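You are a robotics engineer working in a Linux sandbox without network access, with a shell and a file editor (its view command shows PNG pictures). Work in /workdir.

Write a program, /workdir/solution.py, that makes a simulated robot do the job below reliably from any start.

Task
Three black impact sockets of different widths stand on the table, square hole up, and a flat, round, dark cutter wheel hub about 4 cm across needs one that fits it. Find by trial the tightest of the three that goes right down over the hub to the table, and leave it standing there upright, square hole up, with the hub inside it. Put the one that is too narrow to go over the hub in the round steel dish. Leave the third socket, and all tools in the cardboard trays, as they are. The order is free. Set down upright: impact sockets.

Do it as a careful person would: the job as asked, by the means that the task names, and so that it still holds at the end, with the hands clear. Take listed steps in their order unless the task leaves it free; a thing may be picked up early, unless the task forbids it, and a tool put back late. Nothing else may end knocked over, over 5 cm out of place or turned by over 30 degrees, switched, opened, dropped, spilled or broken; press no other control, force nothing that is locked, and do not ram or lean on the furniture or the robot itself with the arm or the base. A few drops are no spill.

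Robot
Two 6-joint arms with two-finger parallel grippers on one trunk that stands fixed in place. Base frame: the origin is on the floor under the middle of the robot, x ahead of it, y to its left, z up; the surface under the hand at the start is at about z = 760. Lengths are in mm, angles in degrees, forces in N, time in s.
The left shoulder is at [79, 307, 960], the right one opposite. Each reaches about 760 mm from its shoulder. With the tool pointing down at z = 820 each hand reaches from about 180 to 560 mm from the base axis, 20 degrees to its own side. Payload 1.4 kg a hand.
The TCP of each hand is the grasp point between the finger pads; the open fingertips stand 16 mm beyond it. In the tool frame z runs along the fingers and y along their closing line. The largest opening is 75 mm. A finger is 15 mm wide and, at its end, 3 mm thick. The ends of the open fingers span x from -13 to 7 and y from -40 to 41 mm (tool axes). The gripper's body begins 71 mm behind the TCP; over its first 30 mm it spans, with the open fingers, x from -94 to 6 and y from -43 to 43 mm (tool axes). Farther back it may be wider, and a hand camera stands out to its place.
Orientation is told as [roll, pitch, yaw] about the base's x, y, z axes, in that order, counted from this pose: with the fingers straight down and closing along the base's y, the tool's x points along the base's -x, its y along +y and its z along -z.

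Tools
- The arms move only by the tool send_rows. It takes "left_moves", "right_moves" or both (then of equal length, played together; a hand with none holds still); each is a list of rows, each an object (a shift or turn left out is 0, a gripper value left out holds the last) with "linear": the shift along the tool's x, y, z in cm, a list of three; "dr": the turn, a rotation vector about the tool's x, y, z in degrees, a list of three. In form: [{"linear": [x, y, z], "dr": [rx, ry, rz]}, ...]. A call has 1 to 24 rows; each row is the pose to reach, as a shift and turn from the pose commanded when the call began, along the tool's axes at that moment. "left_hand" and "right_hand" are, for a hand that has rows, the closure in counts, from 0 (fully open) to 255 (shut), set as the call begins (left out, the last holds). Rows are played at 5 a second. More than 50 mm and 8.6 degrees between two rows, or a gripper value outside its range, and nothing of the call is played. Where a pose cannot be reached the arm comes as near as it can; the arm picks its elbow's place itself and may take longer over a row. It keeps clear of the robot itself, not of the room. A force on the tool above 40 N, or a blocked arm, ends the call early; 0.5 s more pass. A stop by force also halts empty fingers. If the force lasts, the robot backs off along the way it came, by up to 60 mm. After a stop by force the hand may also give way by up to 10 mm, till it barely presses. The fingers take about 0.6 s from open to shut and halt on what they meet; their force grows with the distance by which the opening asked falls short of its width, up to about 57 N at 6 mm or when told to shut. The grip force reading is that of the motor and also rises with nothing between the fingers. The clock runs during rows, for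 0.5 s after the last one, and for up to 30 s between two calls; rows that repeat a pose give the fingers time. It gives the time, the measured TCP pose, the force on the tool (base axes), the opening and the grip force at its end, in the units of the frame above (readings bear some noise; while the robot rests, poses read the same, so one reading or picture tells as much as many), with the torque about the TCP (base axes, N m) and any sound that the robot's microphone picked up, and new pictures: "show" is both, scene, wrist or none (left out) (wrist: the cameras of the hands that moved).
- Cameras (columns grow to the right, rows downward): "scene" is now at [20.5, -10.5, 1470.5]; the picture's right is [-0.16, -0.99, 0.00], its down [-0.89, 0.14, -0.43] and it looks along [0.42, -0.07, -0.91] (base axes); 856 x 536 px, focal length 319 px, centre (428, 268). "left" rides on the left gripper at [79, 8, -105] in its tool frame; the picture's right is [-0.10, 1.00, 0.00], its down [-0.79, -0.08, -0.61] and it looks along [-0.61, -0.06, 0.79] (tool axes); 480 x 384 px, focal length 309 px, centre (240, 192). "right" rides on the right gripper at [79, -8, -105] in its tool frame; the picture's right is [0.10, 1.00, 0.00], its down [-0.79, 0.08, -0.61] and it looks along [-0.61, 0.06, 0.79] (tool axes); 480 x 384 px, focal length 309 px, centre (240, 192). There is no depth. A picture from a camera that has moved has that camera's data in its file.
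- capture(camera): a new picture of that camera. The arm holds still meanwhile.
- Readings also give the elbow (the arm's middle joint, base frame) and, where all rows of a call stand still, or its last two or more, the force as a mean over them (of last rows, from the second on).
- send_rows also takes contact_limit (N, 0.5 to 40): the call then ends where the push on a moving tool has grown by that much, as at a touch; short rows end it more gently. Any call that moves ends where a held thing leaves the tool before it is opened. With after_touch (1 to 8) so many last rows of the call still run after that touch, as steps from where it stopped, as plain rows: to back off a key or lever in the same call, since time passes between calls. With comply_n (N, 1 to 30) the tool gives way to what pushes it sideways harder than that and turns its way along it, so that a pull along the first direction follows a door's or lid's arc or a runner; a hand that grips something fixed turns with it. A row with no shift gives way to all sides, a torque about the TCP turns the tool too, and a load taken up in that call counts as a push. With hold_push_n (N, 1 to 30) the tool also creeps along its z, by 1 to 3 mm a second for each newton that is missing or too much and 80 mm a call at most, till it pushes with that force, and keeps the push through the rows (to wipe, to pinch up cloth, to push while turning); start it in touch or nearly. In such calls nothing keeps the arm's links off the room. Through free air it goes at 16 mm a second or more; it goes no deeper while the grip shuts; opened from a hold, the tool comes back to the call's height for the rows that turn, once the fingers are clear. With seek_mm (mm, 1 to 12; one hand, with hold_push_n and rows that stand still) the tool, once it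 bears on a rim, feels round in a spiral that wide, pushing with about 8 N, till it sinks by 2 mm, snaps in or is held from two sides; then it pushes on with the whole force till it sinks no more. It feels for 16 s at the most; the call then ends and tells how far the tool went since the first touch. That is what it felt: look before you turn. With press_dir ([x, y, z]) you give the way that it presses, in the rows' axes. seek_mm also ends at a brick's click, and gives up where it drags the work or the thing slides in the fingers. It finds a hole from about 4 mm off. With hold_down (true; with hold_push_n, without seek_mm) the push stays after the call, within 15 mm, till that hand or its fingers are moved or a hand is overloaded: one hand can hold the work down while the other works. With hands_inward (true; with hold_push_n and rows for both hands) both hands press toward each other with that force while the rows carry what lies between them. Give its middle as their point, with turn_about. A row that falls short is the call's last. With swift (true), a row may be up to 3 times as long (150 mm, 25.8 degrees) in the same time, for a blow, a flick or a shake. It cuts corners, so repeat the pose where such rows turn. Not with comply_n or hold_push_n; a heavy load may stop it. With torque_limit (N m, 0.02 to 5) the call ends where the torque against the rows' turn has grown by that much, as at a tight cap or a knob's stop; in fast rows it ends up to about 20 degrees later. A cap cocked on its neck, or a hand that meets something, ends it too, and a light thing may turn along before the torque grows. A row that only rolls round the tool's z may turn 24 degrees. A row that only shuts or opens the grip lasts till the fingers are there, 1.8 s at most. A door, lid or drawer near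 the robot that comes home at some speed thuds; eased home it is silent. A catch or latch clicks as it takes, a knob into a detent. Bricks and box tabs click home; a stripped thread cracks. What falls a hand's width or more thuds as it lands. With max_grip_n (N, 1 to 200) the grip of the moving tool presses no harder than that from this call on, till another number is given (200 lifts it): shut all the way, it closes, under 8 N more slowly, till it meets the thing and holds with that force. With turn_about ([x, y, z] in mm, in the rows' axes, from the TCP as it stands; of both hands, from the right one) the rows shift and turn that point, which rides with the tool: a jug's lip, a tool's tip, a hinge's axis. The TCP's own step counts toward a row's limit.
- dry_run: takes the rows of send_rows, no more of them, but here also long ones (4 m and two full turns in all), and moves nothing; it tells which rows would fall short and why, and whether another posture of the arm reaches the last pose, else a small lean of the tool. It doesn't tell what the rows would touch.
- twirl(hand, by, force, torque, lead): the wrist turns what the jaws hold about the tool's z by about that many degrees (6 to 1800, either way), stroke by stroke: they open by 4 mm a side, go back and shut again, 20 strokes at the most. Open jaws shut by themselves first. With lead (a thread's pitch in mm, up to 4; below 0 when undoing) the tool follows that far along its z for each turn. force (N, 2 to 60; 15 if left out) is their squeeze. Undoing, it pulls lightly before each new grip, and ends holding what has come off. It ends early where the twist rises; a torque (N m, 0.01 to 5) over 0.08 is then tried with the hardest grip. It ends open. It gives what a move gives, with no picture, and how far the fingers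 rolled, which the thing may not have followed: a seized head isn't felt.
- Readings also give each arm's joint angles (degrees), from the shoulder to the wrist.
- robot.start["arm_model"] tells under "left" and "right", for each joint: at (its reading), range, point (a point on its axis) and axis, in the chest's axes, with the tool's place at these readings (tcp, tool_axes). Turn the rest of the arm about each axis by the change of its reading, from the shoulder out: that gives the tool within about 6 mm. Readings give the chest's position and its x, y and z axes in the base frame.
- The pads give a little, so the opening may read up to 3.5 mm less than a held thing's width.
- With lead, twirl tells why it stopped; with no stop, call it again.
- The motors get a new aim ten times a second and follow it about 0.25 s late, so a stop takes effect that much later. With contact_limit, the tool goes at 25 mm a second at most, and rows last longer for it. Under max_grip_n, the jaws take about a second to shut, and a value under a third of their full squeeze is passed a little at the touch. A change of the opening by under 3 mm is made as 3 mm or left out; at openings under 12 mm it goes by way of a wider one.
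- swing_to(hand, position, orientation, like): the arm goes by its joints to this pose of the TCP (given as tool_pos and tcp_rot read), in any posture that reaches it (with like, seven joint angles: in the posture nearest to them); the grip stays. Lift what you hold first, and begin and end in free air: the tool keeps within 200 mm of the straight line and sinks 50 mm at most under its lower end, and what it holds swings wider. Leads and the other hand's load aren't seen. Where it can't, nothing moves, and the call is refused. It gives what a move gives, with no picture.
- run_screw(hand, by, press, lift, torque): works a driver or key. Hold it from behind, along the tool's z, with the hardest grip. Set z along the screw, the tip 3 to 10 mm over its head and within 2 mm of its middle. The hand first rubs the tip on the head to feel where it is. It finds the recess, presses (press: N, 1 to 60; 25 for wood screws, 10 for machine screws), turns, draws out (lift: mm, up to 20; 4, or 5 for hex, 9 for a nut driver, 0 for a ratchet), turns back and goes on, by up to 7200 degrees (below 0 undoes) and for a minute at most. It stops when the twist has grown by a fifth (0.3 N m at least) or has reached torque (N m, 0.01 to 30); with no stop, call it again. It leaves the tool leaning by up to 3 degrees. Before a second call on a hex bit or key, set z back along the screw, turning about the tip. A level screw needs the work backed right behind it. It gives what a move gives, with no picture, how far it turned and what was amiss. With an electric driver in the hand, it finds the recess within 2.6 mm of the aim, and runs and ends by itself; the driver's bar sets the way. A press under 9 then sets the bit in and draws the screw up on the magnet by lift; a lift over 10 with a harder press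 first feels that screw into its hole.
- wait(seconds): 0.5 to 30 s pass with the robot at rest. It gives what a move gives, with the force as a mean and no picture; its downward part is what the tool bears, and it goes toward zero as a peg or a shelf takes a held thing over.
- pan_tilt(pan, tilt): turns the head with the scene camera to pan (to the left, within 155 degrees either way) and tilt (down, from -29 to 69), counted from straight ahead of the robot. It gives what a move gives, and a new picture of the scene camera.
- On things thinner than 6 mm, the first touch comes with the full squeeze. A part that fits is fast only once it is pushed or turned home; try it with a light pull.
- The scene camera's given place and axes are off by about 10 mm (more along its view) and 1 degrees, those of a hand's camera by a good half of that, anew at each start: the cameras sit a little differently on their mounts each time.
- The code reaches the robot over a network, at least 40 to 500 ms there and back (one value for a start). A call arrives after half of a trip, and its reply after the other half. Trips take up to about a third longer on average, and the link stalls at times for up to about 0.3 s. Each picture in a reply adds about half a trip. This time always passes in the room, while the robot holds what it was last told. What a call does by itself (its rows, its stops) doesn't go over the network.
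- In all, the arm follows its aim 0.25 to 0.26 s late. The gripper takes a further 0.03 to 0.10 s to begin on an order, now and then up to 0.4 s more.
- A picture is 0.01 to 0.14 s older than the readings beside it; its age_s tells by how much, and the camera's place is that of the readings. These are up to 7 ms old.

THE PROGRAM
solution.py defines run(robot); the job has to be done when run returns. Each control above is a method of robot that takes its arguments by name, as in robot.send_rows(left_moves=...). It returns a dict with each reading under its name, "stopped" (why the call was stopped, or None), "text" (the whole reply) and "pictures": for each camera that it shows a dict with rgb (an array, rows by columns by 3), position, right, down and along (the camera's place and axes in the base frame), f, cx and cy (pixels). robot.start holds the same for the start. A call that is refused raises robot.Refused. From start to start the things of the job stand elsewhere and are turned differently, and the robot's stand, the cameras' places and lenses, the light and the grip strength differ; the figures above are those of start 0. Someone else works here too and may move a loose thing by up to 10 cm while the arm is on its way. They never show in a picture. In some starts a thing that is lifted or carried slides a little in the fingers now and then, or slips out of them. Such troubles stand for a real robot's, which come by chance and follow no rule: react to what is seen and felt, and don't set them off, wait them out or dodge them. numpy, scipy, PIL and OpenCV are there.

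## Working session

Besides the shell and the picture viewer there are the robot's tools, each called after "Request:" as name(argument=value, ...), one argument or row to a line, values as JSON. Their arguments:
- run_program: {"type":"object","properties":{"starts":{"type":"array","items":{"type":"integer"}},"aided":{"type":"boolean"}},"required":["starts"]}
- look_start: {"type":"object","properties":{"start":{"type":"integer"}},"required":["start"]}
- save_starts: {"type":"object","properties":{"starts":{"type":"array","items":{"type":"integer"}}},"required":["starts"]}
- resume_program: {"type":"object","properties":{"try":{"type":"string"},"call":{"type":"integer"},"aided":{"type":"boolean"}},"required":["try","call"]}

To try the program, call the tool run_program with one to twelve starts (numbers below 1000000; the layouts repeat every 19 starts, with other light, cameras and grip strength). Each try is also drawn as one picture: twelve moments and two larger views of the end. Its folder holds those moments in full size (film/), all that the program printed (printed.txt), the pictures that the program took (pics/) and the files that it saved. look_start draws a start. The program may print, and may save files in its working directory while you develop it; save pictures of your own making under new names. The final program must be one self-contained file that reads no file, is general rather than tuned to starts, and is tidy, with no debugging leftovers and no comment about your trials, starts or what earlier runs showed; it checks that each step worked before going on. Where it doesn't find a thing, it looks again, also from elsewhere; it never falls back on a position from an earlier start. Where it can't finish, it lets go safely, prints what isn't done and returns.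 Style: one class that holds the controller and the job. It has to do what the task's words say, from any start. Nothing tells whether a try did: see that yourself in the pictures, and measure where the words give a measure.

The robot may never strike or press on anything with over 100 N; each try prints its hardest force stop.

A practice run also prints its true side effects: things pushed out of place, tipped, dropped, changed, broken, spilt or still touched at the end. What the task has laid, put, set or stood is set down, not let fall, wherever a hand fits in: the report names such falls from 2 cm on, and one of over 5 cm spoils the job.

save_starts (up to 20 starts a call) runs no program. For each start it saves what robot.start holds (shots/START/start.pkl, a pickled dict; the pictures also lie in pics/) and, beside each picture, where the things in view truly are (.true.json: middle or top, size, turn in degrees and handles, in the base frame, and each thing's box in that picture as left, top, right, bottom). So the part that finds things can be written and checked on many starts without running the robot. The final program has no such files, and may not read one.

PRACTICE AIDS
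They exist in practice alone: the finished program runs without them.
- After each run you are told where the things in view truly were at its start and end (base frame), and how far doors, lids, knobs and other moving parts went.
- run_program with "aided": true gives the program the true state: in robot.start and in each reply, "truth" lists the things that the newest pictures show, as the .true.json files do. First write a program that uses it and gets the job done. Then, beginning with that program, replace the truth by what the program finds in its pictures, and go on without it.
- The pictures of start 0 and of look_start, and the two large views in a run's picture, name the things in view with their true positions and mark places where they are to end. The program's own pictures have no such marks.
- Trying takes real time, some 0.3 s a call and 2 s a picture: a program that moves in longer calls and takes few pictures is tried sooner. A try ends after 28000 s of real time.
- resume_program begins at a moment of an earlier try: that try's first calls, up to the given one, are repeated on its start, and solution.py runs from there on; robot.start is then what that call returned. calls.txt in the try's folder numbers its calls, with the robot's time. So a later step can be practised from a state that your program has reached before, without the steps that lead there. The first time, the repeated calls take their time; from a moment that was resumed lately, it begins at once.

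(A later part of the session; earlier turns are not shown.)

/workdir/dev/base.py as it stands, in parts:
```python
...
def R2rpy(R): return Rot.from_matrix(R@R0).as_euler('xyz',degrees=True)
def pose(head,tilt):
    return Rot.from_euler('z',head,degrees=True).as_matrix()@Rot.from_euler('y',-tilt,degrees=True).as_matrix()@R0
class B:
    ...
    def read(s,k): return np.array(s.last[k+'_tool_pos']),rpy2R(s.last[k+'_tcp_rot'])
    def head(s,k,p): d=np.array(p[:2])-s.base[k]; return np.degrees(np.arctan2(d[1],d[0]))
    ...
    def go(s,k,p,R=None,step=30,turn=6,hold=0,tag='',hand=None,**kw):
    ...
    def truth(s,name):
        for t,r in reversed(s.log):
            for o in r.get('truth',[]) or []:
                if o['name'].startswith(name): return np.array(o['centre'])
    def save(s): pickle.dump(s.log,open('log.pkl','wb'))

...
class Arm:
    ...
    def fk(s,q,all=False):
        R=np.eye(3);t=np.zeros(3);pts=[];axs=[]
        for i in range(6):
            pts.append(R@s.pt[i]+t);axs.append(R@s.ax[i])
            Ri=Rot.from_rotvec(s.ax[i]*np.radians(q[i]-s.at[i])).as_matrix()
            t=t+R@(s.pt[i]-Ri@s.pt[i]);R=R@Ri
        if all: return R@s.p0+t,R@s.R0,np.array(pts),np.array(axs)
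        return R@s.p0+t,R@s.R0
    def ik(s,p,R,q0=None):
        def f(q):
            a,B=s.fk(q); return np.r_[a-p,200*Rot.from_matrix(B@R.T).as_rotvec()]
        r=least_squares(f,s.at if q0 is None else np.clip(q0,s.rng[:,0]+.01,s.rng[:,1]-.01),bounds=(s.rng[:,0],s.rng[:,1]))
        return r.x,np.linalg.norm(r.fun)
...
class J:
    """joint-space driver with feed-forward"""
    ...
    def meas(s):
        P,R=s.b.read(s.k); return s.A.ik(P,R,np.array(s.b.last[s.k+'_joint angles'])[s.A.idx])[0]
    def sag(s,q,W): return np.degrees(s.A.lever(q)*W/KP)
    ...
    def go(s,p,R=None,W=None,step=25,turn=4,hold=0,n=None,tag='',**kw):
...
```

View /workdir/runs/004_start8/film.png

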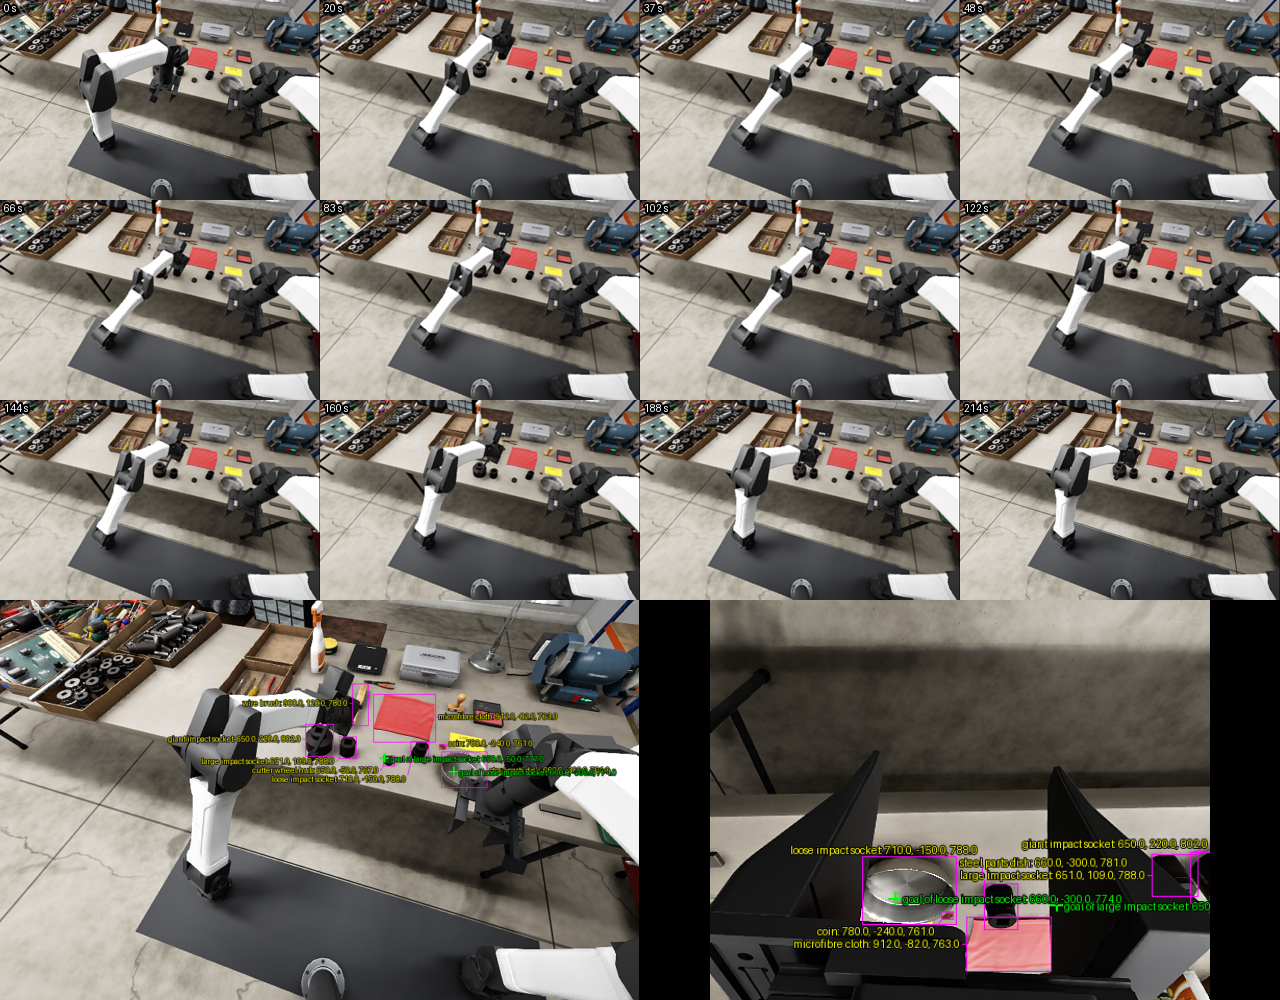

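```bash
cd /workdir/runs/004_start8; sed -n 52,112p printed.txt | cut -c1-190
```

```text
back 97.8 lag 184.8 26.1 err [-31.3   8.7 -91.2] dq [ 0.24  6.45 10.98  8.68  0.25  0.09] F [-1.2, 0.5, -6.6] w 56.2 stopped in row 8 (left hand): the arm was blocked; the commanded pose is 
l 99.7 lag 167.7 24.6 err [-28.9   7.7 -74.1] dq [ 0.23  4.59 11.54  8.48  0.24  0.14] F [-0.2, 0.1, -5.9] w 56.2 stopped in row 4 (left hand): the arm was blocked; the commanded pose is now
back 102.5 lag 167.7 24.5 err [-28.    8.  -74.4] dq [ 0.17  5.05 10.74  8.72  0.2   0.1 ] F [1.2, -0.2, -6.8] w 56.2 stopped in row 8 (left hand): the arm was blocked; the commanded pose is
l 104.1 lag 98.0 13.4 err [  0.   -0.7 -10.1] dq [0.12 1.39 9.79 2.23 0.38 0.16] F [9.7, -4.3, -8.3] w 56.2 
r 105.4 lag 157.8 23.2 err [-25.    8.3 -64.9] dq [ 0.07  3.52 12.3   7.38  0.22  0.03] F [0.8, -0.7, -6.4] w 56.2 stopped in row 1 (left hand): the arm was blocked; the commanded pose is no
back 108.1 lag 163.4 23.5 err [-24.6   7.9 -70.9] dq [ 0.09  4.72 11.11  7.68  0.24  0.05] F [-0.5, 0.0, -6.8] w 56.2 stopped in row 8 (left hand): the arm was blocked; the commanded pose is
r 109.5 lag 135.2 18.4 err [ -8.5   4.  -46. ] dq [-0.04  6.28  5.08  7.05  0.2  -0.05] F [4.8, -3.0, -12.5] w 56.2 
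r 110.8 lag 167.0 23.8 err [-23.7  10.5 -74.6] dq [-0.19  5.66  9.92  8.23 -0.09 -0.18] F [0.0, 1.1, -7.5] w 56.2 stopped in row 1 (left hand): the arm was blocked; the commanded pose is now
back 113.1 lag 100.3 14.2 err [ -0.9   1.9 -12. ] dq [-0.1   3.19  6.09  4.93  0.1  -0.04] F [3.2, -0.3, -7.4] w 55.8 
r 114.4 lag 161.4 23.8 err [-24.8  11.9 -68.3] dq [-0.28  4.55 10.7   8.54 -0.11 -0.15] F [-1.4, 0.6, -5.6] w 56.2 stopped in row 1 (left hand): the arm was blocked; the commanded pose is no
back 116.2 lag 64.1 8.4 err [11.3 -0.6 22.6] dq [-0.26  0.75  6.96  0.69  0.05 -0.13] F [-0.3, -0.3, 0.3] w 0.0 stopped in row 5 (left hand): the held thing left the tool; the commanded pose
r 117.5 lag 87.4 13.3 err [-2.3  3.   1.8] dq [-0.22 -0.64 11.18  2.76 -0.22 -0.1 ] F [-7.8, 3.1, -0.8] w 0.0 
r 118.3 lag 88.5 13.5 err [-2.9  3.2  0.8] dq [-0.21 -0.67 11.34  2.83 -0.2  -0.16] F [-5.4, 2.6, 0.6] w 0.0 
r640 120.0 lag 95.2 15.0 err [-0.4  1.9 -9.9] dq [-0.21  5.63 -0.04  9.38 -0.3  -0.16] F [12.3, -4.2, 0.7] w 0.0 
hold 121.9 lag 95.6 15.1 err [ -0.6   1.8 -10.3] dq [-0.2   5.69 -0.12  9.5  -0.29 -0.15] F [9.0, -2.4, 0.5] w 0.0 
up 122.7 lag 97.6 15.1 err [ -0.6   1.8 -12.4] dq [-0.2   5.73  0.27  9.06 -0.29 -0.15] F [1.8, -0.5, -1.3] w 0.0 
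up 123.5 lag 97.2 14.9 err [  0.    1.2 -12.3] dq [-0.16  5.78  0.29  8.8  -0.26 -0.13] F [-0.4, 1.9, -1.9] w 0.0 
up 124.3 lag 95.1 14.6 err [  0.6   1.1 -10.3] dq [-0.17  5.64  0.28  8.65 -0.27 -0.13] F [7.5, -2.1, -0.4] w 0.0 
up 125.1 lag 95.4 14.7 err [  0.6   1.1 -10.7] dq [-0.17  5.75  0.11  8.81 -0.27 -0.13] F [-2.4, 0.9, -3.8] w 0.0 
up 125.8 lag 92.4 14.4 err [ 1.6  0.7 -7.9] dq [-0.17  5.78 -0.38  8.97 -0.26 -0.13] F [-9.6, 3.5, -3.2] w 0.0 
up 126.6 lag 91.5 14.3 err [ 1.9  0.8 -7.1] dq [-0.19  5.76 -0.46  8.98 -0.28 -0.14] F [-3.4, 1.4, -1.9] w 0.0 
dn 127.4 lag 89.4 14.2 err [ 2.   0.6 -4.9] dq [-0.17  5.68 -0.75  9.25 -0.27 -0.13] F [8.2, -2.5, 1.3] w 0.0 
dn 128.2 lag 89.4 14.4 err [ 1.3  0.8 -4.7] dq [-0.17  5.63 -0.84  9.58 -0.26 -0.13] F [6.6, -2.6, 1.1] w 0.0 
dn 129.0 lag 89.1 14.4 err [ 1.5  0.3 -4.4] dq [-0.12  5.73 -1.1   9.74 -0.23 -0.1 ] F [4.5, -0.3, 1.5] w 0.0 
dn 129.8 lag 92.4 14.8 err [ 0.2  1.  -7.4] dq [-0.15  5.68 -0.58  9.67 -0.25 -0.12] F [6.4, -1.2, 0.7] w 0.0 
dn 130.5 lag 91.4 14.7 err [ 0.2  1.  -6.3] dq [-0.15  5.55 -0.53  9.65 -0.25 -0.12] F [7.2, -2.4, 0.2] w 0.0 
dn 131.3 lag 93.1 14.8 err [-0.4  1.2 -7.8] dq [-0.14  5.46 -0.09  9.4  -0.25 -0.12] F [7.7, -1.7, 0.7] w 0.0 
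out 132.1 lag 91.9 14.6 err [-1.3  1.6 -6. ] dq [-0.15  4.95  0.57  9.06 -0.25 -0.12] F [-3.6, 1.5, -2.3] w 0.0 
out 132.9 lag 87.8 14.0 err [-1.2  1.5 -1.5] dq [-0.16  4.32  1.1   8.58 -0.34 -0.19] F [-6.7, 3.6, -1.5] w 0.0 
out 133.7 lag 79.2 13.0 err [0.4 0.8 7.2] dq [-0.16  3.81  0.73  8.47 -0.34 -0.18] F [-6.9, 2.4, -1.0] w 0.0 
out 134.5 lag 81.3 13.0 err [0.3 1.5 5.3] dq [-0.2   3.75  1.29  7.98 -0.3  -0.15] F [-15.1, 5.1, -1.7] w 0.0 
out 135.2 lag 80.7 13.0 err [0.4 0.6 6. ] dq [-0.13  3.93  0.82  8.28 -0.32 -0.17] F [-8.7, 3.2, -0.8] w 0.0 
out 136.0 lag 81.5 13.0 err [0.1 0.5 5.5] dq [-0.11  3.89  1.03  8.12 -0.3  -0.16] F [-14.0, 5.5, -2.5] w 0.0 
in 136.8 lag 83.7 13.4 err [0.8 0.8 2.8] dq [-0.17  4.51  0.22  8.71 -0.35 -0.19] F [4.2, -2.1, 1.9] w 0.0 
in 137.6 lag 90.3 14.3 err [-0.   0.9 -4.1] dq [-0.15  5.23 -0.14  9.23 -0.33 -0.18] F [8.2, -2.4, 1.7] w 0.0 
in 138.4 lag 96.9 15.0 err [ -0.8   1.1 -10.9] dq [-0.12  5.73  0.03  9.25 -0.23 -0.11] F [8.7, -2.8, 0.5] w 0.0 
in 139.2 lag 94.8 14.9 err [-0.4  0.9 -9.1] dq [-0.11  5.7  -0.28  9.47 -0.22 -0.1 ] F [14.0, -5.4, 0.6] w 0.0 
in 139.9 lag 94.9 14.9 err [-0.2  0.7 -9.6] dq [-0.12  5.77 -0.3   9.41 -0.3  -0.17] F [8.9, -2.8, 0.2] w 0.0 
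in 140.7 lag 94.3 15.0 err [-0.3  0.8 -9.1] dq [-0.11  5.77 -0.48  9.68 -0.22 -0.1 ] F [8.1, -2.8, 0.9] w 0.0 
l 141.5 lag 94.3 14.9 err [-0.6 -0.2 -9.2] dq [ 0.    5.69 -0.25  9.43 -0.12 -0.03] F [6.4, -3.4, 0.4] w 0.0 
l 142.3 lag 94.1 14.9 err [-0.8 -0.6 -8.9] dq [ 0.07  5.67 -0.28  9.48  0.03  0.07] F [12.2, -3.6, 0.2] w 0.0 
l 143.1 lag 93.8 14.8 err [-1.3 -2.2 -8.6] dq [ 0.27  5.55 -0.07  9.29  0.27  0.25] F [13.7, -4.5, 1.1] w 0.0 
l 143.8 lag 94.0 14.8 err [-1.2 -1.8 -8.8] dq [ 0.22  5.55 -0.03  9.24  0.23  0.28] F [5.7, -1.6, -0.3] w 0.0 
l 144.6 lag 94.1 14.9 err [-1.3 -1.8 -8.9] dq [ 0.26  5.62 -0.2   9.44  0.43  0.42] F [5.1, -2.9, 0.2] w 0.0 
l 145.4 lag 94.1 14.8 err [-1.6 -2.3 -8.8] dq [0.31 5.48 0.1  9.18 0.46 0.51] F [4.1, -2.5, -0.2] w 0.0 
r 146.2 lag 94.0 14.8 err [-0.9 -0.6 -8.8] dq [0.12 5.52 0.04 9.21 0.29 0.39] F [3.6, -1.2, -0.2] w 0.0 
r 147.0 lag 94.0 14.8 err [-0.6  0.2 -8.8] dq [0.01 5.52 0.03 9.22 0.12 0.27] F [2.2, -0.3, -1.0] w 0.0 
r 147.8 lag 93.8 14.8 err [-0.2  0.6 -8.6] dq [-0.08  5.59 -0.13  9.32 -0.04  0.16] F [5.1, -1.7, 0.2] w 0.0 
r 148.5 lag 93.8 14.8 err [ 0.2  2.  -8.6] dq [-0.23  5.58 -0.13  9.32 -0.18  0.06] F [1.7, 0.9, -0.4] w 0.0 
r 149.3 lag 93.6 14.8 err [ 0.1  1.8 -8.4] dq [-0.22  5.57 -0.15  9.35 -0.23 -0.04] F [3.6, -0.2, -0.2] w 0.0 
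r 150.1 lag 93.4 14.8 err [ 0.   1.6 -8.2] dq [-0.23  5.55 -0.16  9.38 -0.41 -0.17] F [5.0, -1.0, 0.2] w 0.0 
r600 151.7 lag 83.2 14.8 err [ 1.8  0.1 -3.2] dq [-0.15  5.46 -1.56 10.9  -0.35 -0.13] F [12.5, -3.6, 0.4] w 0.0 
hold 153.7 lag 83.7 14.9 err [ 1.7  0.2 -3.6] dq [-0.16  5.51 -1.62 11.01 -0.36 -0.13] F [6.6, -2.5, -0.5] w 0.0 
up 154.5 lag 85.4 14.9 err [ 1.7  0.2 -5.5] dq [-0.16  5.61 -1.34 10.63 -0.36 -0.13] F [2.6, -0.7, -0.9] w 0.0 
up 155.3 lag 87.1 14.9 err [ 1.6  0.2 -7.2] dq [-0.16  5.67 -1.05 10.28 -0.35 -0.13] F [1.0, -1.2, -2.1] w 0.0 
up 156.0 lag 87.1 14.9 err [ 2.   0.3 -7.4] dq [-0.18  5.78 -1.17 10.3  -0.37 -0.14] F [-3.9, 1.8, -4.0] w 0.0 
up 156.8 lag 86.5 14.8 err [ 2.1  0.3 -6.8] dq [-0.19  5.71 -1.13 10.23 -0.38 -0.15] F [1.0, 0.1, -1.9] w 0.0 
up 157.6 lag 85.1 14.6 err [ 3.1 -0.  -5.7] dq [-0.19  5.8  -1.4  10.21 -0.38 -0.15] F [-0.8, 1.0, -2.2] w 0.0 
up 158.4 lag 85.1 14.6 err [ 3.4 -0.4 -5.9] dq [-0.16  5.92 -1.56 10.24 -0.36 -0.13] F [-0.2, 0.3, -2.4] w 0.0 
dn 159.2 lag 83.1 14.6 err [ 3.6 -0.2 -3.8] dq [-0.19  5.86 -1.94 10.69 -0.38 -0.15] F [2.1, -0.5, -1.6] w 0.0 
dn 160.0 lag 81.8 14.6 err [ 3.4 -0.3 -2.3] dq [-0.17  5.75 -2.11 10.96 -0.37 -0.14] F [5.7, -3.0, 0.1] w 0.0 
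```

```bash
cd /workdir/dev; cat > e4.py <<'EOF'
def run(robot):
    b=B(robot); np.set_printoptions(suppress=True,linewidth=200)
    k='left'; j=J(b,k)
    def sync(p,R):
        j.q,e=j.A.ik(p,R,j.q); qc=j.q-j.sag(j.q,j.W); cp,cR=j.A.fk(qc)
        try:
            r=robot.swing_to(hand=k,position=list(map(float,cp)),orientation=list(map(float,R2rpy(cR))))
        except robot.Refused as ex:
            print('refused',ex); return
        b.last=r; b.cmd[k]=(cp,cR); j.des=(p,R); P,RR=b.read(k)
        print('swing',r['t'],'lag %.1f'%np.linalg.norm(P-cp),(P-p).round(1),(j.meas()-qc).round(2),qc.round(),r['stopped'])
    try:
        c=b.truth('large'); hub=b.truth('cutter'); T=53
        for it in range(2):
            h=b.head(k,c); R=pose(h,T); z=R[:,2]
            g=np.array([c[0],c[1],800.])
            if it==0: j.go(g-z*40+[0,0,110],R,tag='a')
            j.go(g-z*70,R,tag='b',hold=8,show='wrist'); c=b.truth('large')
        j.go(g,R,step=10,tag='d')
        j.go(g,R,hand=255,hold=5,tag='grip',show='wrist')
        j.go(g+[0,0,10],R,W=8.4,tag='load')
        h=b.head(k,hub); R=pose(h,60)
        u=np.r_[np.cos(np.radians(h)),np.sin(np.radians(h)),0]; v=np.cross([0,0,1],u); base=np.r_[b.base[k],0]
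        j.go(g+[-20,0,100],step=15,tag='up')
        j.go(base+u*600+[0,0,930],R,tag='in')
        for rad in (600,630,660,690):
            p=base+u*rad+[0,0,930]
            r=j.go(p,R,step=10,tag=f'r{rad}')
            if r['stopped']: sync(p,R)
            r=j.go(p,R,hold=10,tag='hold')
            if r['stopped']: sync(p,R)
            for name,d in (('up',[0,0,1.]),('dn',[0,0,-1.]),('out',u),('in',-u),('l',v),('r',-v)):
                for i in range(3):
                    p=p+np.array(d)*4; r=j.go(p,R,tag=name)
                    if r['stopped']: sync(p,R)
            for d in (-30,30):
                p=p+[0,0,d]; r=j.go(p,R,n=15,tag=f'slow{d}')
                if r['stopped']: sync(p,R)
    finally:
        b.save(); pickle.dump(j.rec,open('rec.pkl','wb'))
EOF
cat base.py e4.py > ../solution.py
```

```text
(no output)
```

Request:
run_program(
  starts=[2],
  aided=true,
)

```text
start 2: the program ran to its end; ended at 121 s after 96 calls; force stops 0; side effects: none; picture: runs/005_start2/film.png
truly, at the start (base frame, mm): large impact socket middle [690.0, 170.0, 788.0], turned -90.0 degrees; cutter wheel hub middle [650.0, 50.0, 767.0], turned -90.0 degrees; loose impact socket middle [710.0, -50.0, 788.0], turned -90.0 degrees; dish top [660.0, -200.0, 774.0], turned -90.0 degrees; giant impact socket middle [650.0, 320.0, 802.0], turned -90.0 degrees; steel parts dish middle [660.0, -200.0, 781.0], turned -90.0 degrees
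truly, at the end (base frame, mm): large impact socket middle [690.0, 235.0, 788.0], turned -88.0 degrees; cutter wheel hub middle [650.0, 50.0, 767.0], turned -90.0 degrees; loose impact socket middle [710.0, -50.0, 788.0], turned -90.0 degrees; dish top [660.0, -200.0, 774.0], turned -90.0 degrees; giant impact socket middle [654.0, 322.0, 802.0], turned -87.0 degrees; coin middle [780.0, -140.0, 761.0], turned -90.0 degrees; microfibre cloth middle [912.0, 18.0, 763.0], its own corners [[798.0, 136.0, 763.0], [793.0, -89.0, 763.0], [1019.0, -95.0, 763.0], [1024.0, 129.0, 764.0]], 100% lying open; steel parts dish middle [660.0, -200.0, 781.0], turned -90.0 degrees; wire brush middle [900.0, 220.0, 780.0], turned 0.0 degrees; steel bench block middle [820.0, 350.0, 771.0], turned -90.0 degrees; rubber stamp middle [1010.0, -180.0, 799.0], turned -90.0 degrees
truly, parts that move: pliers handle turns from 0 (shut) to 32 (open) degrees: 1.2 at the start, 1.2 to 1.2 on the way, 1.2 at the end; pliers handle turns from 0 (shut) to 32 (open) degrees: 0.8 at the start, 0.8 to 0.8 on the way, 0.8 at the end; pliers handle turns from 0 (shut) to 32 (open) degrees: 1.2 at the start, 1.2 to 1.2 on the way, 1.2 at the end
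31 -0.28 -0.17 -0.14] F [-2.4, 0.1, -2.7] w 0.0 
r690 96.7 lag 5.3 0.3 err [ 19.9  -7.1 100.6] dq [-0.12 -0.27 -0.43  0.43 -0.14 -0.12] F [-13.4, 7.0, -2.4] w 0.0 
hold 99.5 lag 5.8 0.4 err [ 19.9  -7.2 101.1] dq [-0.12 -0.34 -0.33  0.3  -0.14 -0.12] F [-8.3, 4.0, -2.6] w 0.0 
up 100.3 lag 8.5 0.7 err [ 19.7  -7.2 103.9] dq [-0.1  -0.32 -0.76  0.4  -0.12 -0.14] F [-6.1, 2.5, -1.9] w 0.0 
up 101.0 lag 8.5 0.7 err [ 19.6  -7.9 103.9] dq [-0.03  0.1  -1.55  0.78 -0.06 -0.12] F [-9.6, 4.1, -1.9] w 0.0 
up 101.8 lag 9.6 0.8 err [ 19.7  -7.1 104.8] dq [-0.11  0.28 -2.03  0.98 -0.13 -0.14] F [1.7, -0.5, -0.2] w 0.0 
dn 102.6 lag 5.8 0.1 err [ 19.5  -7.5 101.1] dq [-0.07  0.54 -2.29  1.67 -0.09 -0.14] F [-0.2, 1.4, 1.1] w 0.0 
dn 103.3 lag 3.5 0.2 err [20.5 -6.8 98.4] dq [-0.18  0.59 -1.92  1.46 -0.19 -0.14] F [11.2, -4.9, 2.9] w 0.0 
dn 104.1 lag 4.8 0.9 err [20.3 -7.9 90.7] dq [-0.09  0.89 -1.4   1.44 -0.2  -0.15] F [5.8, -1.9, 1.6] w 0.0 
out 105.0 lag 5.5 0.3 err [ 18.2  -7.6 101.3] dq [-0.   -0.72  0.38  0.1  -0.02 -0.12] F [-15.8, 7.1, -3.8] w 0.0 
out 105.9 lag 7.4 0.6 err [ 18.8  -6.2 103.6] dq [-0.14 -0.88  0.6  -0.35 -0.06 -0.1 ] F [9.2, -3.2, 3.6] w 0.0 
out 106.6 lag 7.9 0.9 err [ 19.   -6.2 104.6] dq [-0.17 -0.84  0.67 -0.74 -0.19 -0.13] F [-12.3, 4.6, -2.0] w 0.0 
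in 107.4 lag 18.8 2.0 err [19.3 -6.8 77.7] dq [-0.1   1.03  0.6   0.34 -0.02 -0.1 ] F [10.0, -4.0, 0.7] w 0.0 
in 108.2 lag 10.0 1.0 err [20.2 -7.4 86. ] dq [-0.1   0.66  0.2   0.09 -0.12 -0.13] F [11.0, -4.8, 2.2] w 0.0 
in 109.0 lag 14.0 1.4 err [20.4 -7.4 81.5] dq [-0.09  0.9   0.25  0.28 -0.01 -0.1 ] F [9.3, -4.6, 1.1] w 0.0 
l 109.7 lag 13.4 1.3 err [19.4 -9.  82.1] dq [0.09 0.68 0.62 0.04 0.14 0.07] F [10.8, -4.3, 0.9] w 0.0 
l 110.5 lag 13.5 1.3 err [ 19.  -10.   82.1] dq [0.19 0.65 0.67 0.01 0.21 0.24] F [6.5, -2.4, 0.0] w 0.0 
l 111.2 lag 13.2 1.2 err [19.  -9.9 82.4] dq [ 0.24  0.56  0.87 -0.2   0.37  0.13] F [-6.5, 2.1, -2.8] w 0.0 
r 112.0 lag 9.4 0.8 err [20.4 -8.4 86.1] dq [ 0.02  0.61  0.26 -0.05  0.07 -0.03] F [-0.7, -0.1, -0.8] w 0.0 
r 112.8 lag 10.0 0.8 err [21.2 -5.8 85.9] dq [-0.24  0.51  0.5  -0.18 -0.07 -0.11] F [-7.9, 3.7, -2.6] w 0.0 
r 113.6 lag 8.6 0.6 err [22.  -4.4 88.2] dq [-0.43  0.48  0.21 -0.06 -0.34 -0.19] F [-4.0, 1.2, -2.3] w 0.0 
slow-30 117.2 lag 2.7 0.3 err [23.7 -7.7 97.2] dq [-0.21  0.12 -0.8   0.9  -0.22 -0.18] F [4.2, -1.9, 0.8] w 0.0 
slow30 120.9 lag 2.5 0.2 err [21.9 -6.9 95.3] dq [-0.24  0.51 -0.87  0.29 -0.35 -0.21] F [-6.0, 2.8, -3.1] w 0.0
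```

```bash
cd /workdir/runs/005_start2; cut -c1-165 printed.txt | sed 's/F \[.*\] w/w/'
```

```text
a 3.7 lag 5.0 0.4 err [-3.7 -1.9  2.8] dq [ 0.35 -0.67  0.23  0.84  0.45  0.19] w 75.0 
b 6.7 lag 9.8 0.5 err [ 3.7 -1.5  9. ] dq [ 0.17 -0.35 -1.4   1.35  0.38  0.14] w 75.0 
b 9.5 lag 9.8 1.0 err [-0.1 -7.  -6.8] dq [ 0.73  1.13 -0.86  0.53  0.14  0.03] w 75.0 
d 11.5 lag 28.8 2.9 err [  6.7 -12.   25.3] dq [ 0.97 -2.05 -0.34 -0.31 -0.07  0.22] w 74.7 
grip 14.3 lag 36.8 5.4 err [16.2 -4.6 32.7] dq [ 0.15 -1.78 -0.63 -2.99 -0.39  0.19] w 0.0 
load 16.1 lag 16.1 1.7 err [32.2 -6.  63.5] dq [0.25 0.99 0.46 0.22 0.06 0.03] w 0.0 
up 18.1 lag 10.5 0.4 err [31.  -3.  67.2] dq [-0.03  1.12  0.19 -0.96 -0.09 -0.09] w 0.0 
in 20.3 lag 11.0 1.4 err [26.4 -7.9 71.9] dq [-0.32  1.2  -0.69  0.89 -0.16  0.01] w 0.0 
r600 21.1 lag 10.8 1.4 err [26.3 -8.1 72. ] dq [-0.26  1.19 -0.7   0.91 -0.01  0.06] w 0.0 
hold 23.8 lag 10.6 1.4 err [26.2 -8.2 72.2] dq [-0.28  1.16 -0.71  0.94 -0.12  0.03] w 0.0 
up 24.6 lag 13.0 1.2 err [26.  -8.3 69.8] dq [-0.26  1.29 -0.16  0.07 -0.1   0.03] w 0.0 
up 25.4 lag 14.8 1.2 err [25.7 -8.  68.1] dq [-0.28  1.37  0.14 -0.29 -0.12  0.03] w 0.0 
up 26.1 lag 14.3 1.1 err [25.3 -7.8 68.7] dq [-0.28  1.28  0.24 -0.4  -0.12  0.03] w 0.0 
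dn 26.9 lag 10.3 1.1 err [25.3 -7.9 72.6] dq [-0.27  1.01 -0.26  0.36 -0.11  0.03] w 0.0 
dn 27.7 lag 5.8 0.8 err [25.8 -8.5 77.3] dq [-0.23  0.77 -0.72  0.76 -0.07  0.04] w 0.0 
dn 28.4 lag 4.7 0.8 err [25.5 -8.4 78.3] dq [-0.22  0.56 -0.64  0.88 -0.07  0.04] w 0.0 
out 29.4 lag 2.4 0.3 err [23.3 -8.  83.9] dq [-0.13 -0.35  0.22  0.26  0.12  0.1 ] w 0.0 
out 30.2 lag 5.6 0.5 err [22.7 -7.9 88.5] dq [-0.15 -0.8   0.51 -0.16  0.01  0.06] w 0.0 
out 30.9 lag 5.9 0.5 err [22.  -7.6 89.2] dq [-0.14 -0.96  0.82 -0.37  0.01  0.06] w 0.0 
in 31.7 lag 6.1 0.7 err [25.6 -9.1 89.3] dq [-0.15 -0.16 -0.51  0.03  0.01  0.06] w 0.0 
in 32.5 lag 7.8 0.9 err [24.5 -8.9 75.3] dq [-0.14  0.63 -0.04  0.34 -0.09  0.04] w 0.0 
in 33.2 lag 9.5 1.1 err [25.8 -9.5 73.1] dq [-0.15  1.07 -0.51  0.54 -0.09  0.04] w 0.0 
l 34.0 lag 8.9 1.1 err [ 25.  -10.8  73.6] dq [ 0.1   0.95 -0.35  0.39  0.31  0.27] w 0.0 
l 34.8 lag 8.9 1.1 err [ 24.4 -12.1  73.8] dq [ 0.26  0.93 -0.36  0.42  0.44  0.47] w 0.0 
l 35.5 lag 8.8 1.2 err [ 25.1 -11.   73.7] dq [ 0.1   0.98 -0.4   0.42  0.26  0.58] w 0.0 
r 36.3 lag 8.5 1.1 err [25.3 -9.6 74. ] dq [-0.1   0.9  -0.35  0.45 -0.01  0.39] w 0.0 
r 37.1 lag 8.9 1.0 err [26.2 -8.1 74. ] dq [-0.29  0.95 -0.43  0.48 -0.16  0.18] w 0.0 
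r 37.9 lag 8.5 1.0 err [25.2 -9.9 74. ] dq [-0.06  0.91 -0.37  0.46  0.01 -0.03] w 0.0 
slow-30 41.5 lag 9.3 0.8 err [ 27.  -10.1  90.9] dq [-0.12 -0.76 -0.28  0.28 -0.06 -0.04] w 0.0 
slow30 45.1 lag 12.8 1.0 err [24.2 -9.5 69.6] dq [-0.06  0.92  0.64 -0.56  0.01 -0.03] w 0.0 
r630 46.5 lag 5.3 0.4 err [22.5 -8.3 91.8] dq [-0.11 -0.6   0.16  0.05 -0.04 -0.04] w 0.0 
hold 49.3 lag 5.5 0.5 err [22.5 -8.6 92.1] dq [-0.1  -0.61  0.21 -0.08 -0.13 -0.06] w 0.0 
up 50.1 lag 4.3 0.4 err [22.6 -8.6 90.9] dq [-0.11 -0.4   0.06 -0.03 -0.14 -0.07] w 0.0 
up 50.8 lag 2.3 0.1 err [22.8 -7.5 87.9] dq [-0.2  -0.15  0.07  0.01 -0.13 -0.07] w 0.0 
up 51.6 lag 3.8 0.2 err [21.8 -8.4 83.2] dq [-0.09  0.06  0.55 -0.37 -0.12 -0.06] w 0.0 
dn 52.4 lag 1.2 0.1 err [22.1 -8.4 87.2] dq [-0.11 -0.13  0.03  0.23 -0.13 -0.07] w 0.0 
dn 53.1 lag 5.8 0.2 err [22.9 -9.1 92.6] dq [-0.07 -0.27 -0.73  0.82 -0.1  -0.06] w 0.0 
dn 54.0 lag 10.6 0.7 err [23.5 -8.9 97.3] dq [-0.08 -0.6  -0.84  0.75 -0.01 -0.06] w 0.0 
out 54.8 lag 3.1 0.1 err [20.5 -8.4 88.7] dq [-0.03 -0.73  0.86 -0.09 -0.06 -0.05] w 0.0 
out 55.5 lag 5.9 0.7 err [22.4 -8.7 93.7] dq [-0.06 -0.66  0.42 -0.49  0.01 -0.05] w 0.0 
out 56.3 lag 5.8 0.6 err [22.5 -8.7 94.2] dq [-0.06 -0.53  0.12 -0.19  0.01 -0.05] w 0.0 
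in 57.1 lag 1.4 0.1 err [24.2 -9.6 88.4] dq [-0.07  0.29 -0.58  0.27 -0.1  -0.06] w 0.0 
in 57.9 lag 11.8 1.2 err [24.6 -9.5 75.6] dq [-0.1   1.25 -0.52  0.51 -0.12 -0.07] w 0.0 
in 58.6 lag 9.3 1.0 err [ 25.  -10.   77.6] dq [-0.07  1.16 -0.74  0.6  -0.1  -0.06] w 0.0 
l 59.4 lag 9.7 1.1 err [ 23.8 -11.3  77.2] dq [ 0.18  1.04 -0.54  0.61  0.31  0.16] w 0.0 
l 60.1 lag 10.1 1.1 err [ 23.2 -12.7  77.1] dq [ 0.31  1.05 -0.52  0.59  0.3   0.35] w 0.0 
l 60.9 lag 10.0 1.2 err [ 23.  -12.4  77.2] dq [ 0.3   0.97 -0.41  0.55  0.36  0.56] w 0.0 
r 61.7 lag 9.4 1.2 err [ 23.3 -10.8  77.4] dq [ 0.09  0.88 -0.3   0.54  0.09  0.38] w 0.0 
r 62.5 lag 8.9 1.0 err [24.3 -8.1 78. ] dq [-0.22  0.79 -0.2   0.43 -0.19  0.16] w 0.0 
r 63.2 lag 8.9 1.0 err [24.1 -8.3 78. ] dq [-0.21  0.77 -0.18  0.42 -0.24 -0.04] w 0.0 
slow-30 66.9 lag 9.8 0.6 err [25.7 -9.9 95.9] dq [-0.11 -0.8  -0.35  0.52 -0.14 -0.04] w 0.0 
slow30 70.5 lag 13.0 0.8 err [23.6 -8.8 73.8] dq [-0.14  0.82  0.88 -0.89 -0.16 -0.05] w 0.0 
r660 71.7 lag 3.7 0.3 err [20.5 -7.4 94. ] dq [-0.14 -0.77  0.94 -0.44 -0.17 -0.05] w 0.0 
hold 74.5 lag 3.9 0.3 err [20.5 -7.5 94.4] dq [-0.13 -0.76  0.84 -0.34 -0.16 -0.04] w 0.0 
up 75.2 lag 5.0 0.5 err [20.7 -7.5 95.9] dq [-0.14 -0.7   0.55 -0.32 -0.17 -0.05] w 0.0 
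up 76.0 lag 2.2 0.2 err [20.2 -8.  93. ] dq [-0.07 -0.46  0.54 -0.24 -0.1  -0.03] w 0.0 
up 76.8 lag 4.4 0.5 err [20.8 -7.8 95.5] dq [-0.11 -0.35  0.05 -0.15 -0.14 -0.04] w 0.0 
dn 77.5 lag 7.9 0.5 err [21.  -7.8 99. ] dq [-0.12 -0.44 -0.6   0.58 -0.15 -0.04] w 0.0 
dn 78.3 lag 11.3 0.6 err [ 21.5  -7.7 102.4] dq [-0.15 -0.52 -1.14  1.1  -0.18 -0.05] w 0.0 
dn 79.1 lag 13.1 0.6 err [ 21.7  -7.8 104.2] dq [-0.15 -0.62 -1.37  1.43 -0.18 -0.05] w 0.0 
out 79.8 lag 2.9 0.2 err [20.8 -7.7 94.1] dq [-0.12 -0.34 -0.07  0.57 -0.15 -0.04] w 0.0 
out 80.6 lag 8.5 0.6 err [ 20.8  -7.6 100.7] dq [-0.13 -0.75 -0.03  0.16 -0.16 -0.04] w 0.0 
out 81.4 lag 7.1 0.4 err [20.1 -7.8 99.8] dq [-0.1  -0.74  0.1   0.25 -0.23 -0.06] w 0.0 
in 82.1 lag 3.1 0.6 err [21.9 -8.4 89.4] dq [-0.1   0.44 -0.64  0.78 -0.13 -0.04] w 0.0 
in 82.9 lag 12.2 1.7 err [21.7 -8.6 79.5] dq [-0.06  1.04 -0.51  1.13 -0.1  -0.03] w 0.0 
in 83.7 lag 9.7 1.3 err [22.3 -8.5 81.5] dq [-0.1   0.89 -0.54  0.98 -0.13 -0.04] w 0.0 
l 84.4 lag 9.8 1.3 err [21.8 -9.6 81.4] dq [ 0.05  0.89 -0.51  0.95  0.09  0.12] w 0.0 
l 85.2 lag 9.7 1.4 err [ 21.6 -10.3  81.5] dq [ 0.12  0.9  -0.54  0.97  0.12  0.32] w 0.0 
l 86.0 lag 7.9 1.0 err [ 22.  -10.2  83.3] dq [ 0.17  0.76 -0.35  0.52  0.37  0.28] w 0.0 
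r 86.7 lag 8.5 0.9 err [22.8 -8.9 82.7] dq [-0.02  0.84 -0.36  0.46  0.12  0.1 ] w 0.0 
r 87.5 lag 9.3 0.9 err [23.8 -6.  82.6] dq [-0.34  0.8  -0.28  0.41 -0.17 -0.11] w 0.0 
r 88.3 lag 9.3 0.9 err [23.7 -6.3 82.5] dq [-0.35  0.79 -0.24  0.38 -0.27 -0.11] w 0.0 
slow-30 91.9 lag 9.7 0.6 err [ 24.7  -9.  100.4] dq [-0.14 -0.73 -0.35  0.49 -0.16 -0.13] w 0.0 
slow30 95.6 lag 10.9 0.8 err [23.  -8.2 80.4] dq [-0.15  0.8   0.31 -0.28 -0.17 -0.14] w 0.0 
r690 96.7 lag 5.3 0.3 err [ 19.9  -7.1 100.6] dq [-0.12 -0.27 -0.43  0.43 -0.14 -0.12] w 0.0 
hold 99.5 lag 5.8 0.4 err [ 19.9  -7.2 101.1] dq [-0.12 -0.34 -0.33  0.3  -0.14 -0.12] w 0.0 
up 100.3 lag 8.5 0.7 err [ 19.7  -7.2 103.9] dq [-0.1  -0.32 -0.76  0.4  -0.12 -0.14] w 0.0 
up 101.0 lag 8.5 0.7 err [ 19.6  -7.9 103.9] dq [-0.03  0.1  -1.55  0.78 -0.06 -0.12] w 0.0 
up 101.8 lag 9.6 0.8 err [ 19.7  -7.1 104.8] dq [-0.11  0.28 -2.03  0.98 -0.13 -0.14] w 0.0 
dn 102.6 lag 5.8 0.1 err [ 19.5  -7.5 101.1] dq [-0.07  0.54 -2.29  1.67 -0.09 -0.14] w 0.0 
dn 103.3 lag 3.5 0.2 err [20.5 -6.8 98.4] dq [-0.18  0.59 -1.92  1.46 -0.19 -0.14] w 0.0 
dn 104.1 lag 4.8 0.9 err [20.3 -7.9 90.7] dq [-0.09  0.89 -1.4   1.44 -0.2  -0.15] w 0.0 
out 105.0 lag 5.5 0.3 err [ 18.2  -7.6 101.3] dq [-0.   -0.72  0.38  0.1  -0.02 -0.12] w 0.0 
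out 105.9 lag 7.4 0.6 err [ 18.8  -6.2 103.6] dq [-0.14 -0.88  0.6  -0.35 -0.06 -0.1 ] w 0.0 
out 106.6 lag 7.9 0.9 err [ 19.   -6.2 104.6] dq [-0.17 -0.84  0.67 -0.74 -0.19 -0.13] w 0.0 
in 107.4 lag 18.8 2.0 err [19.3 -6.8 77.7] dq [-0.1   1.03  0.6   0.34 -0.02 -0.1 ] w 0.0 
in 108.2 lag 10.0 1.0 err [20.2 -7.4 86. ] dq [-0.1   0.66  0.2   0.09 -0.12 -0.13] w 0.0 
in 109.0 lag 14.0 1.4 err [20.4 -7.4 81.5] dq [-0.09  0.9   0.25  0.28 -0.01 -0.1 ] w 0.0 
l 109.7 lag 13.4 1.3 err [19.4 -9.  82.1] dq [0.09 0.68 0.62 0.04 0.14 0.07] w 0.0 
l 110.5 lag 13.5 1.3 err [ 19.  -10.   82.1] dq [0.19 0.65 0.67 0.01 0.21 0.24] w 0.0 
l 111.2 lag 13.2 1.2 err [19.  -9.9 82.4] dq [ 0.24  0.56  0.87 -0.2   0.37  0.13] w 0.0 
r 112.0 lag 9.4 0.8 err [20.4 -8.4 86.1] dq [ 0.02  0.61  0.26 -0.05  0.07 -0.03] w 0.0 
r 112.8 lag 10.0 0.8 err [21.2 -5.8 85.9] dq [-0.24  0.51  0.5  -0.18 -0.07 -0.11] w 0.0 
r 113.6 lag 8.6 0.6 err [22.  -4.4 88.2] dq [-0.43  0.48  0.21 -0.06 -0.34 -0.19] w 0.0 
slow-30 117.2 lag 2.7 0.3 err [23.7 -7.7 97.2] dq [-0.21  0.12 -0.8   0.9  -0.22 -0.18] w 0.0 
slow30 120.9 lag 2.5 0.2 err [21.9 -6.9 95.3] dq [-0.24  0.51 -0.87  0.29 -0.35 -0.21] w 0.0 
```

Request:
run_program(
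  starts=[8],
  aided=true,
)

```text
start 8: the program ran to its end; ended at 150 s after 117 calls; force stops 0; side effects: socket large is still touched; picture: runs/006_start8/film.png
truly, at the start (base frame, mm): large impact socket middle [690.0, 70.0, 788.0], turned -90.0 degrees; cutter wheel hub middle [650.0, -50.0, 767.0], turned -90.0 degrees; loose impact socket middle [710.0, -150.0, 788.0], turned -90.0 degrees; dish top [660.0, -300.0, 774.0], turned -90.0 degrees; giant impact socket middle [650.0, 220.0, 802.0], turned -90.0 degrees; steel parts dish middle [660.0, -300.0, 781.0], turned -90.0 degrees
truly, at the end (base frame, mm): large impact socket middle [656.0, -43.0, 861.0], turned -94.0 degrees; cutter wheel hub middle [650.0, -50.0, 767.0], turned -90.0 degrees; loose impact socket middle [710.0, -150.0, 788.0], turned -90.0 degrees; dish top [660.0, -300.0, 774.0], turned -90.0 degrees; giant impact socket middle [650.0, 220.0, 802.0], turned -90.0 degrees; coin middle [780.0, -240.0, 761.0], turned -90.0 degrees; steel parts dish middle [660.0, -300.0, 781.0], turned -90.0 degrees; microfibre cloth middle [912.0, -82.0, 763.0], its own corners [[798.0, 36.0, 763.0], [793.0, -189.0, 763.0], [1019.0, -195.0, 763.0], [1024.0, 29.0, 764.0]], 100% lying open; wire brush middle [900.0, 120.0, 780.0], turned 0.0 degrees; steel bench block middle [820.0, 250.0, 771.0], turned -90.0 degrees; lot ticket middle [830.0, -330.0, 760.0], turned -90.0 degrees; machinist riser block middle [930.0, 250.0, 771.0], turned -90.0 degrees; rubber stamp middle [1010.0, -280.0, 799.0], turned -90.0 degrees
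truly, parts that move: pliers handle turns from 0 (shut) to 32 (open) degrees: 1.2 at the start, 1.2 to 1.2 on the way, 1.2 at the end
.8 
out 127.6 lag 81.1 12.7 err [ 1.6  0.8 17.8] dq [-0.13  2.82  2.14  7.71 -0.05 -0.03] F [-14.0, 8.7, -9.3] w 55.8 
out 128.5 lag 89.2 13.3 err [1.1 0.6 9.8] dq [-0.08  3.36  2.53  7.4   0.01 -0.05] F [15.3, -7.8, -5.6] w 55.8 
in 129.2 lag 111.5 15.7 err [ -1.1   1.8 -12.7] dq [-0.1   5.2   2.23  8.24 -0.11 -0.07] F [15.8, -8.0, -6.4] w 55.8 
in 130.0 lag 104.6 15.0 err [ 0.2  1.6 -6.3] dq [-0.15  4.83  1.97  8.15 -0.15 -0.09] F [14.6, -8.4, -7.6] w 55.8 
in 130.8 lag 106.8 15.2 err [-0.7  1.8 -8.8] dq [-0.13  4.71  2.52  8.   -0.13 -0.08] F [14.5, -8.3, -6.8] w 55.8 
l 132.1 lag 173.6 26.0 err [-27.3  14.2 -70.1] dq [ 0.17  7.25  4.4  14.38  0.23  0.16] F [1.6, 0.4, -6.4] w 55.8 stopped in row 1 (left hand): the arm was blocked; the commanded pose is now the measured one
swing 132.9 lag 112.4 [ -0.4  -0.5 -14.9] [0.1  5.43 2.52 7.27 0.26 0.14] [30. 57. 40.  9. 90. -0.] None
l 134.2 lag 176.6 25.9 err [-27.2  11.1 -73.7] dq [ 0.4   7.95  3.93 14.05  0.34  0.31] F [1.1, 0.1, -6.7] w 55.8 stopped in row 1 (left hand): the arm was blocked; the commanded pose is now the measured one
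swing 135.0 lag 111.0 [ -2.7  -0.6 -13. ] [0.22 5.16 2.25 8.31 0.35 0.29] [30. 57. 40.  9. 89. -0.] None
l 135.8 lag 106.0 15.1 err [-2.  -1.9 -8.1] dq [0.31 4.95 1.98 8.19 0.54 0.39] F [14.4, -8.8, -7.0] w 55.8 
r 136.6 lag 106.0 15.1 err [-0.8 -0.1 -8.2] dq [0.08 5.01 1.88 8.24 0.23 0.22] F [12.8, -7.2, -6.4] w 55.8 
r 137.9 lag 174.2 26.1 err [-25.2  16.6 -70.9] dq [-0.2   7.68  3.69 14.76 -0.2   0.05] F [0.8, -0.5, -5.3] w 55.8 stopped in row 1 (left hand): the arm was blocked; the commanded pose is now the measured one
swing 138.7 lag 116.5 [ -0.5   2.1 -18.7] [-0.16  5.85  2.    8.18 -0.07  0.05] [30. 57. 40.  9. 90. -0.] None
r 140.0 lag 169.1 25.2 err [-21.8  14.7 -66.7] dq [-0.22  7.98  2.69 14.56 -0.38 -0.16] F [-0.2, -0.8, -5.8] w 55.8 stopped in row 1 (left hand): the arm was blocked; the commanded pose is now the measured one
swing 140.8 lag 107.3 [-0.3  2.9 -9.3] [-0.2   4.62  2.81  7.8  -0.02 -0.01] [31. 57. 40.  9. 90.  0.] None
slow-30 144.5 lag 96.9 14.4 err [1.  1.7 1.9] dq [-0.18  4.22  1.6   8.6  -0.09 -0.05] F [9.5, -6.8, -6.9] w 55.8 
slow30 148.7 lag 166.4 25.1 err [-23.3  15.4 -63.4] dq [-0.16  7.    3.9  14.23 -0.16 -0.05] F [1.7, -0.3, -5.8] w 55.8 stopped in row 15 (left hand): the arm was blocked; the commanded pose is now the measured one
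swing 149.5 lag 113.2 [ -0.9   2.4 -15.3] [-0.15  5.04  3.07  7.51 -0.06 -0.04] [31. 57. 40.  9. 90.  0.] None
```

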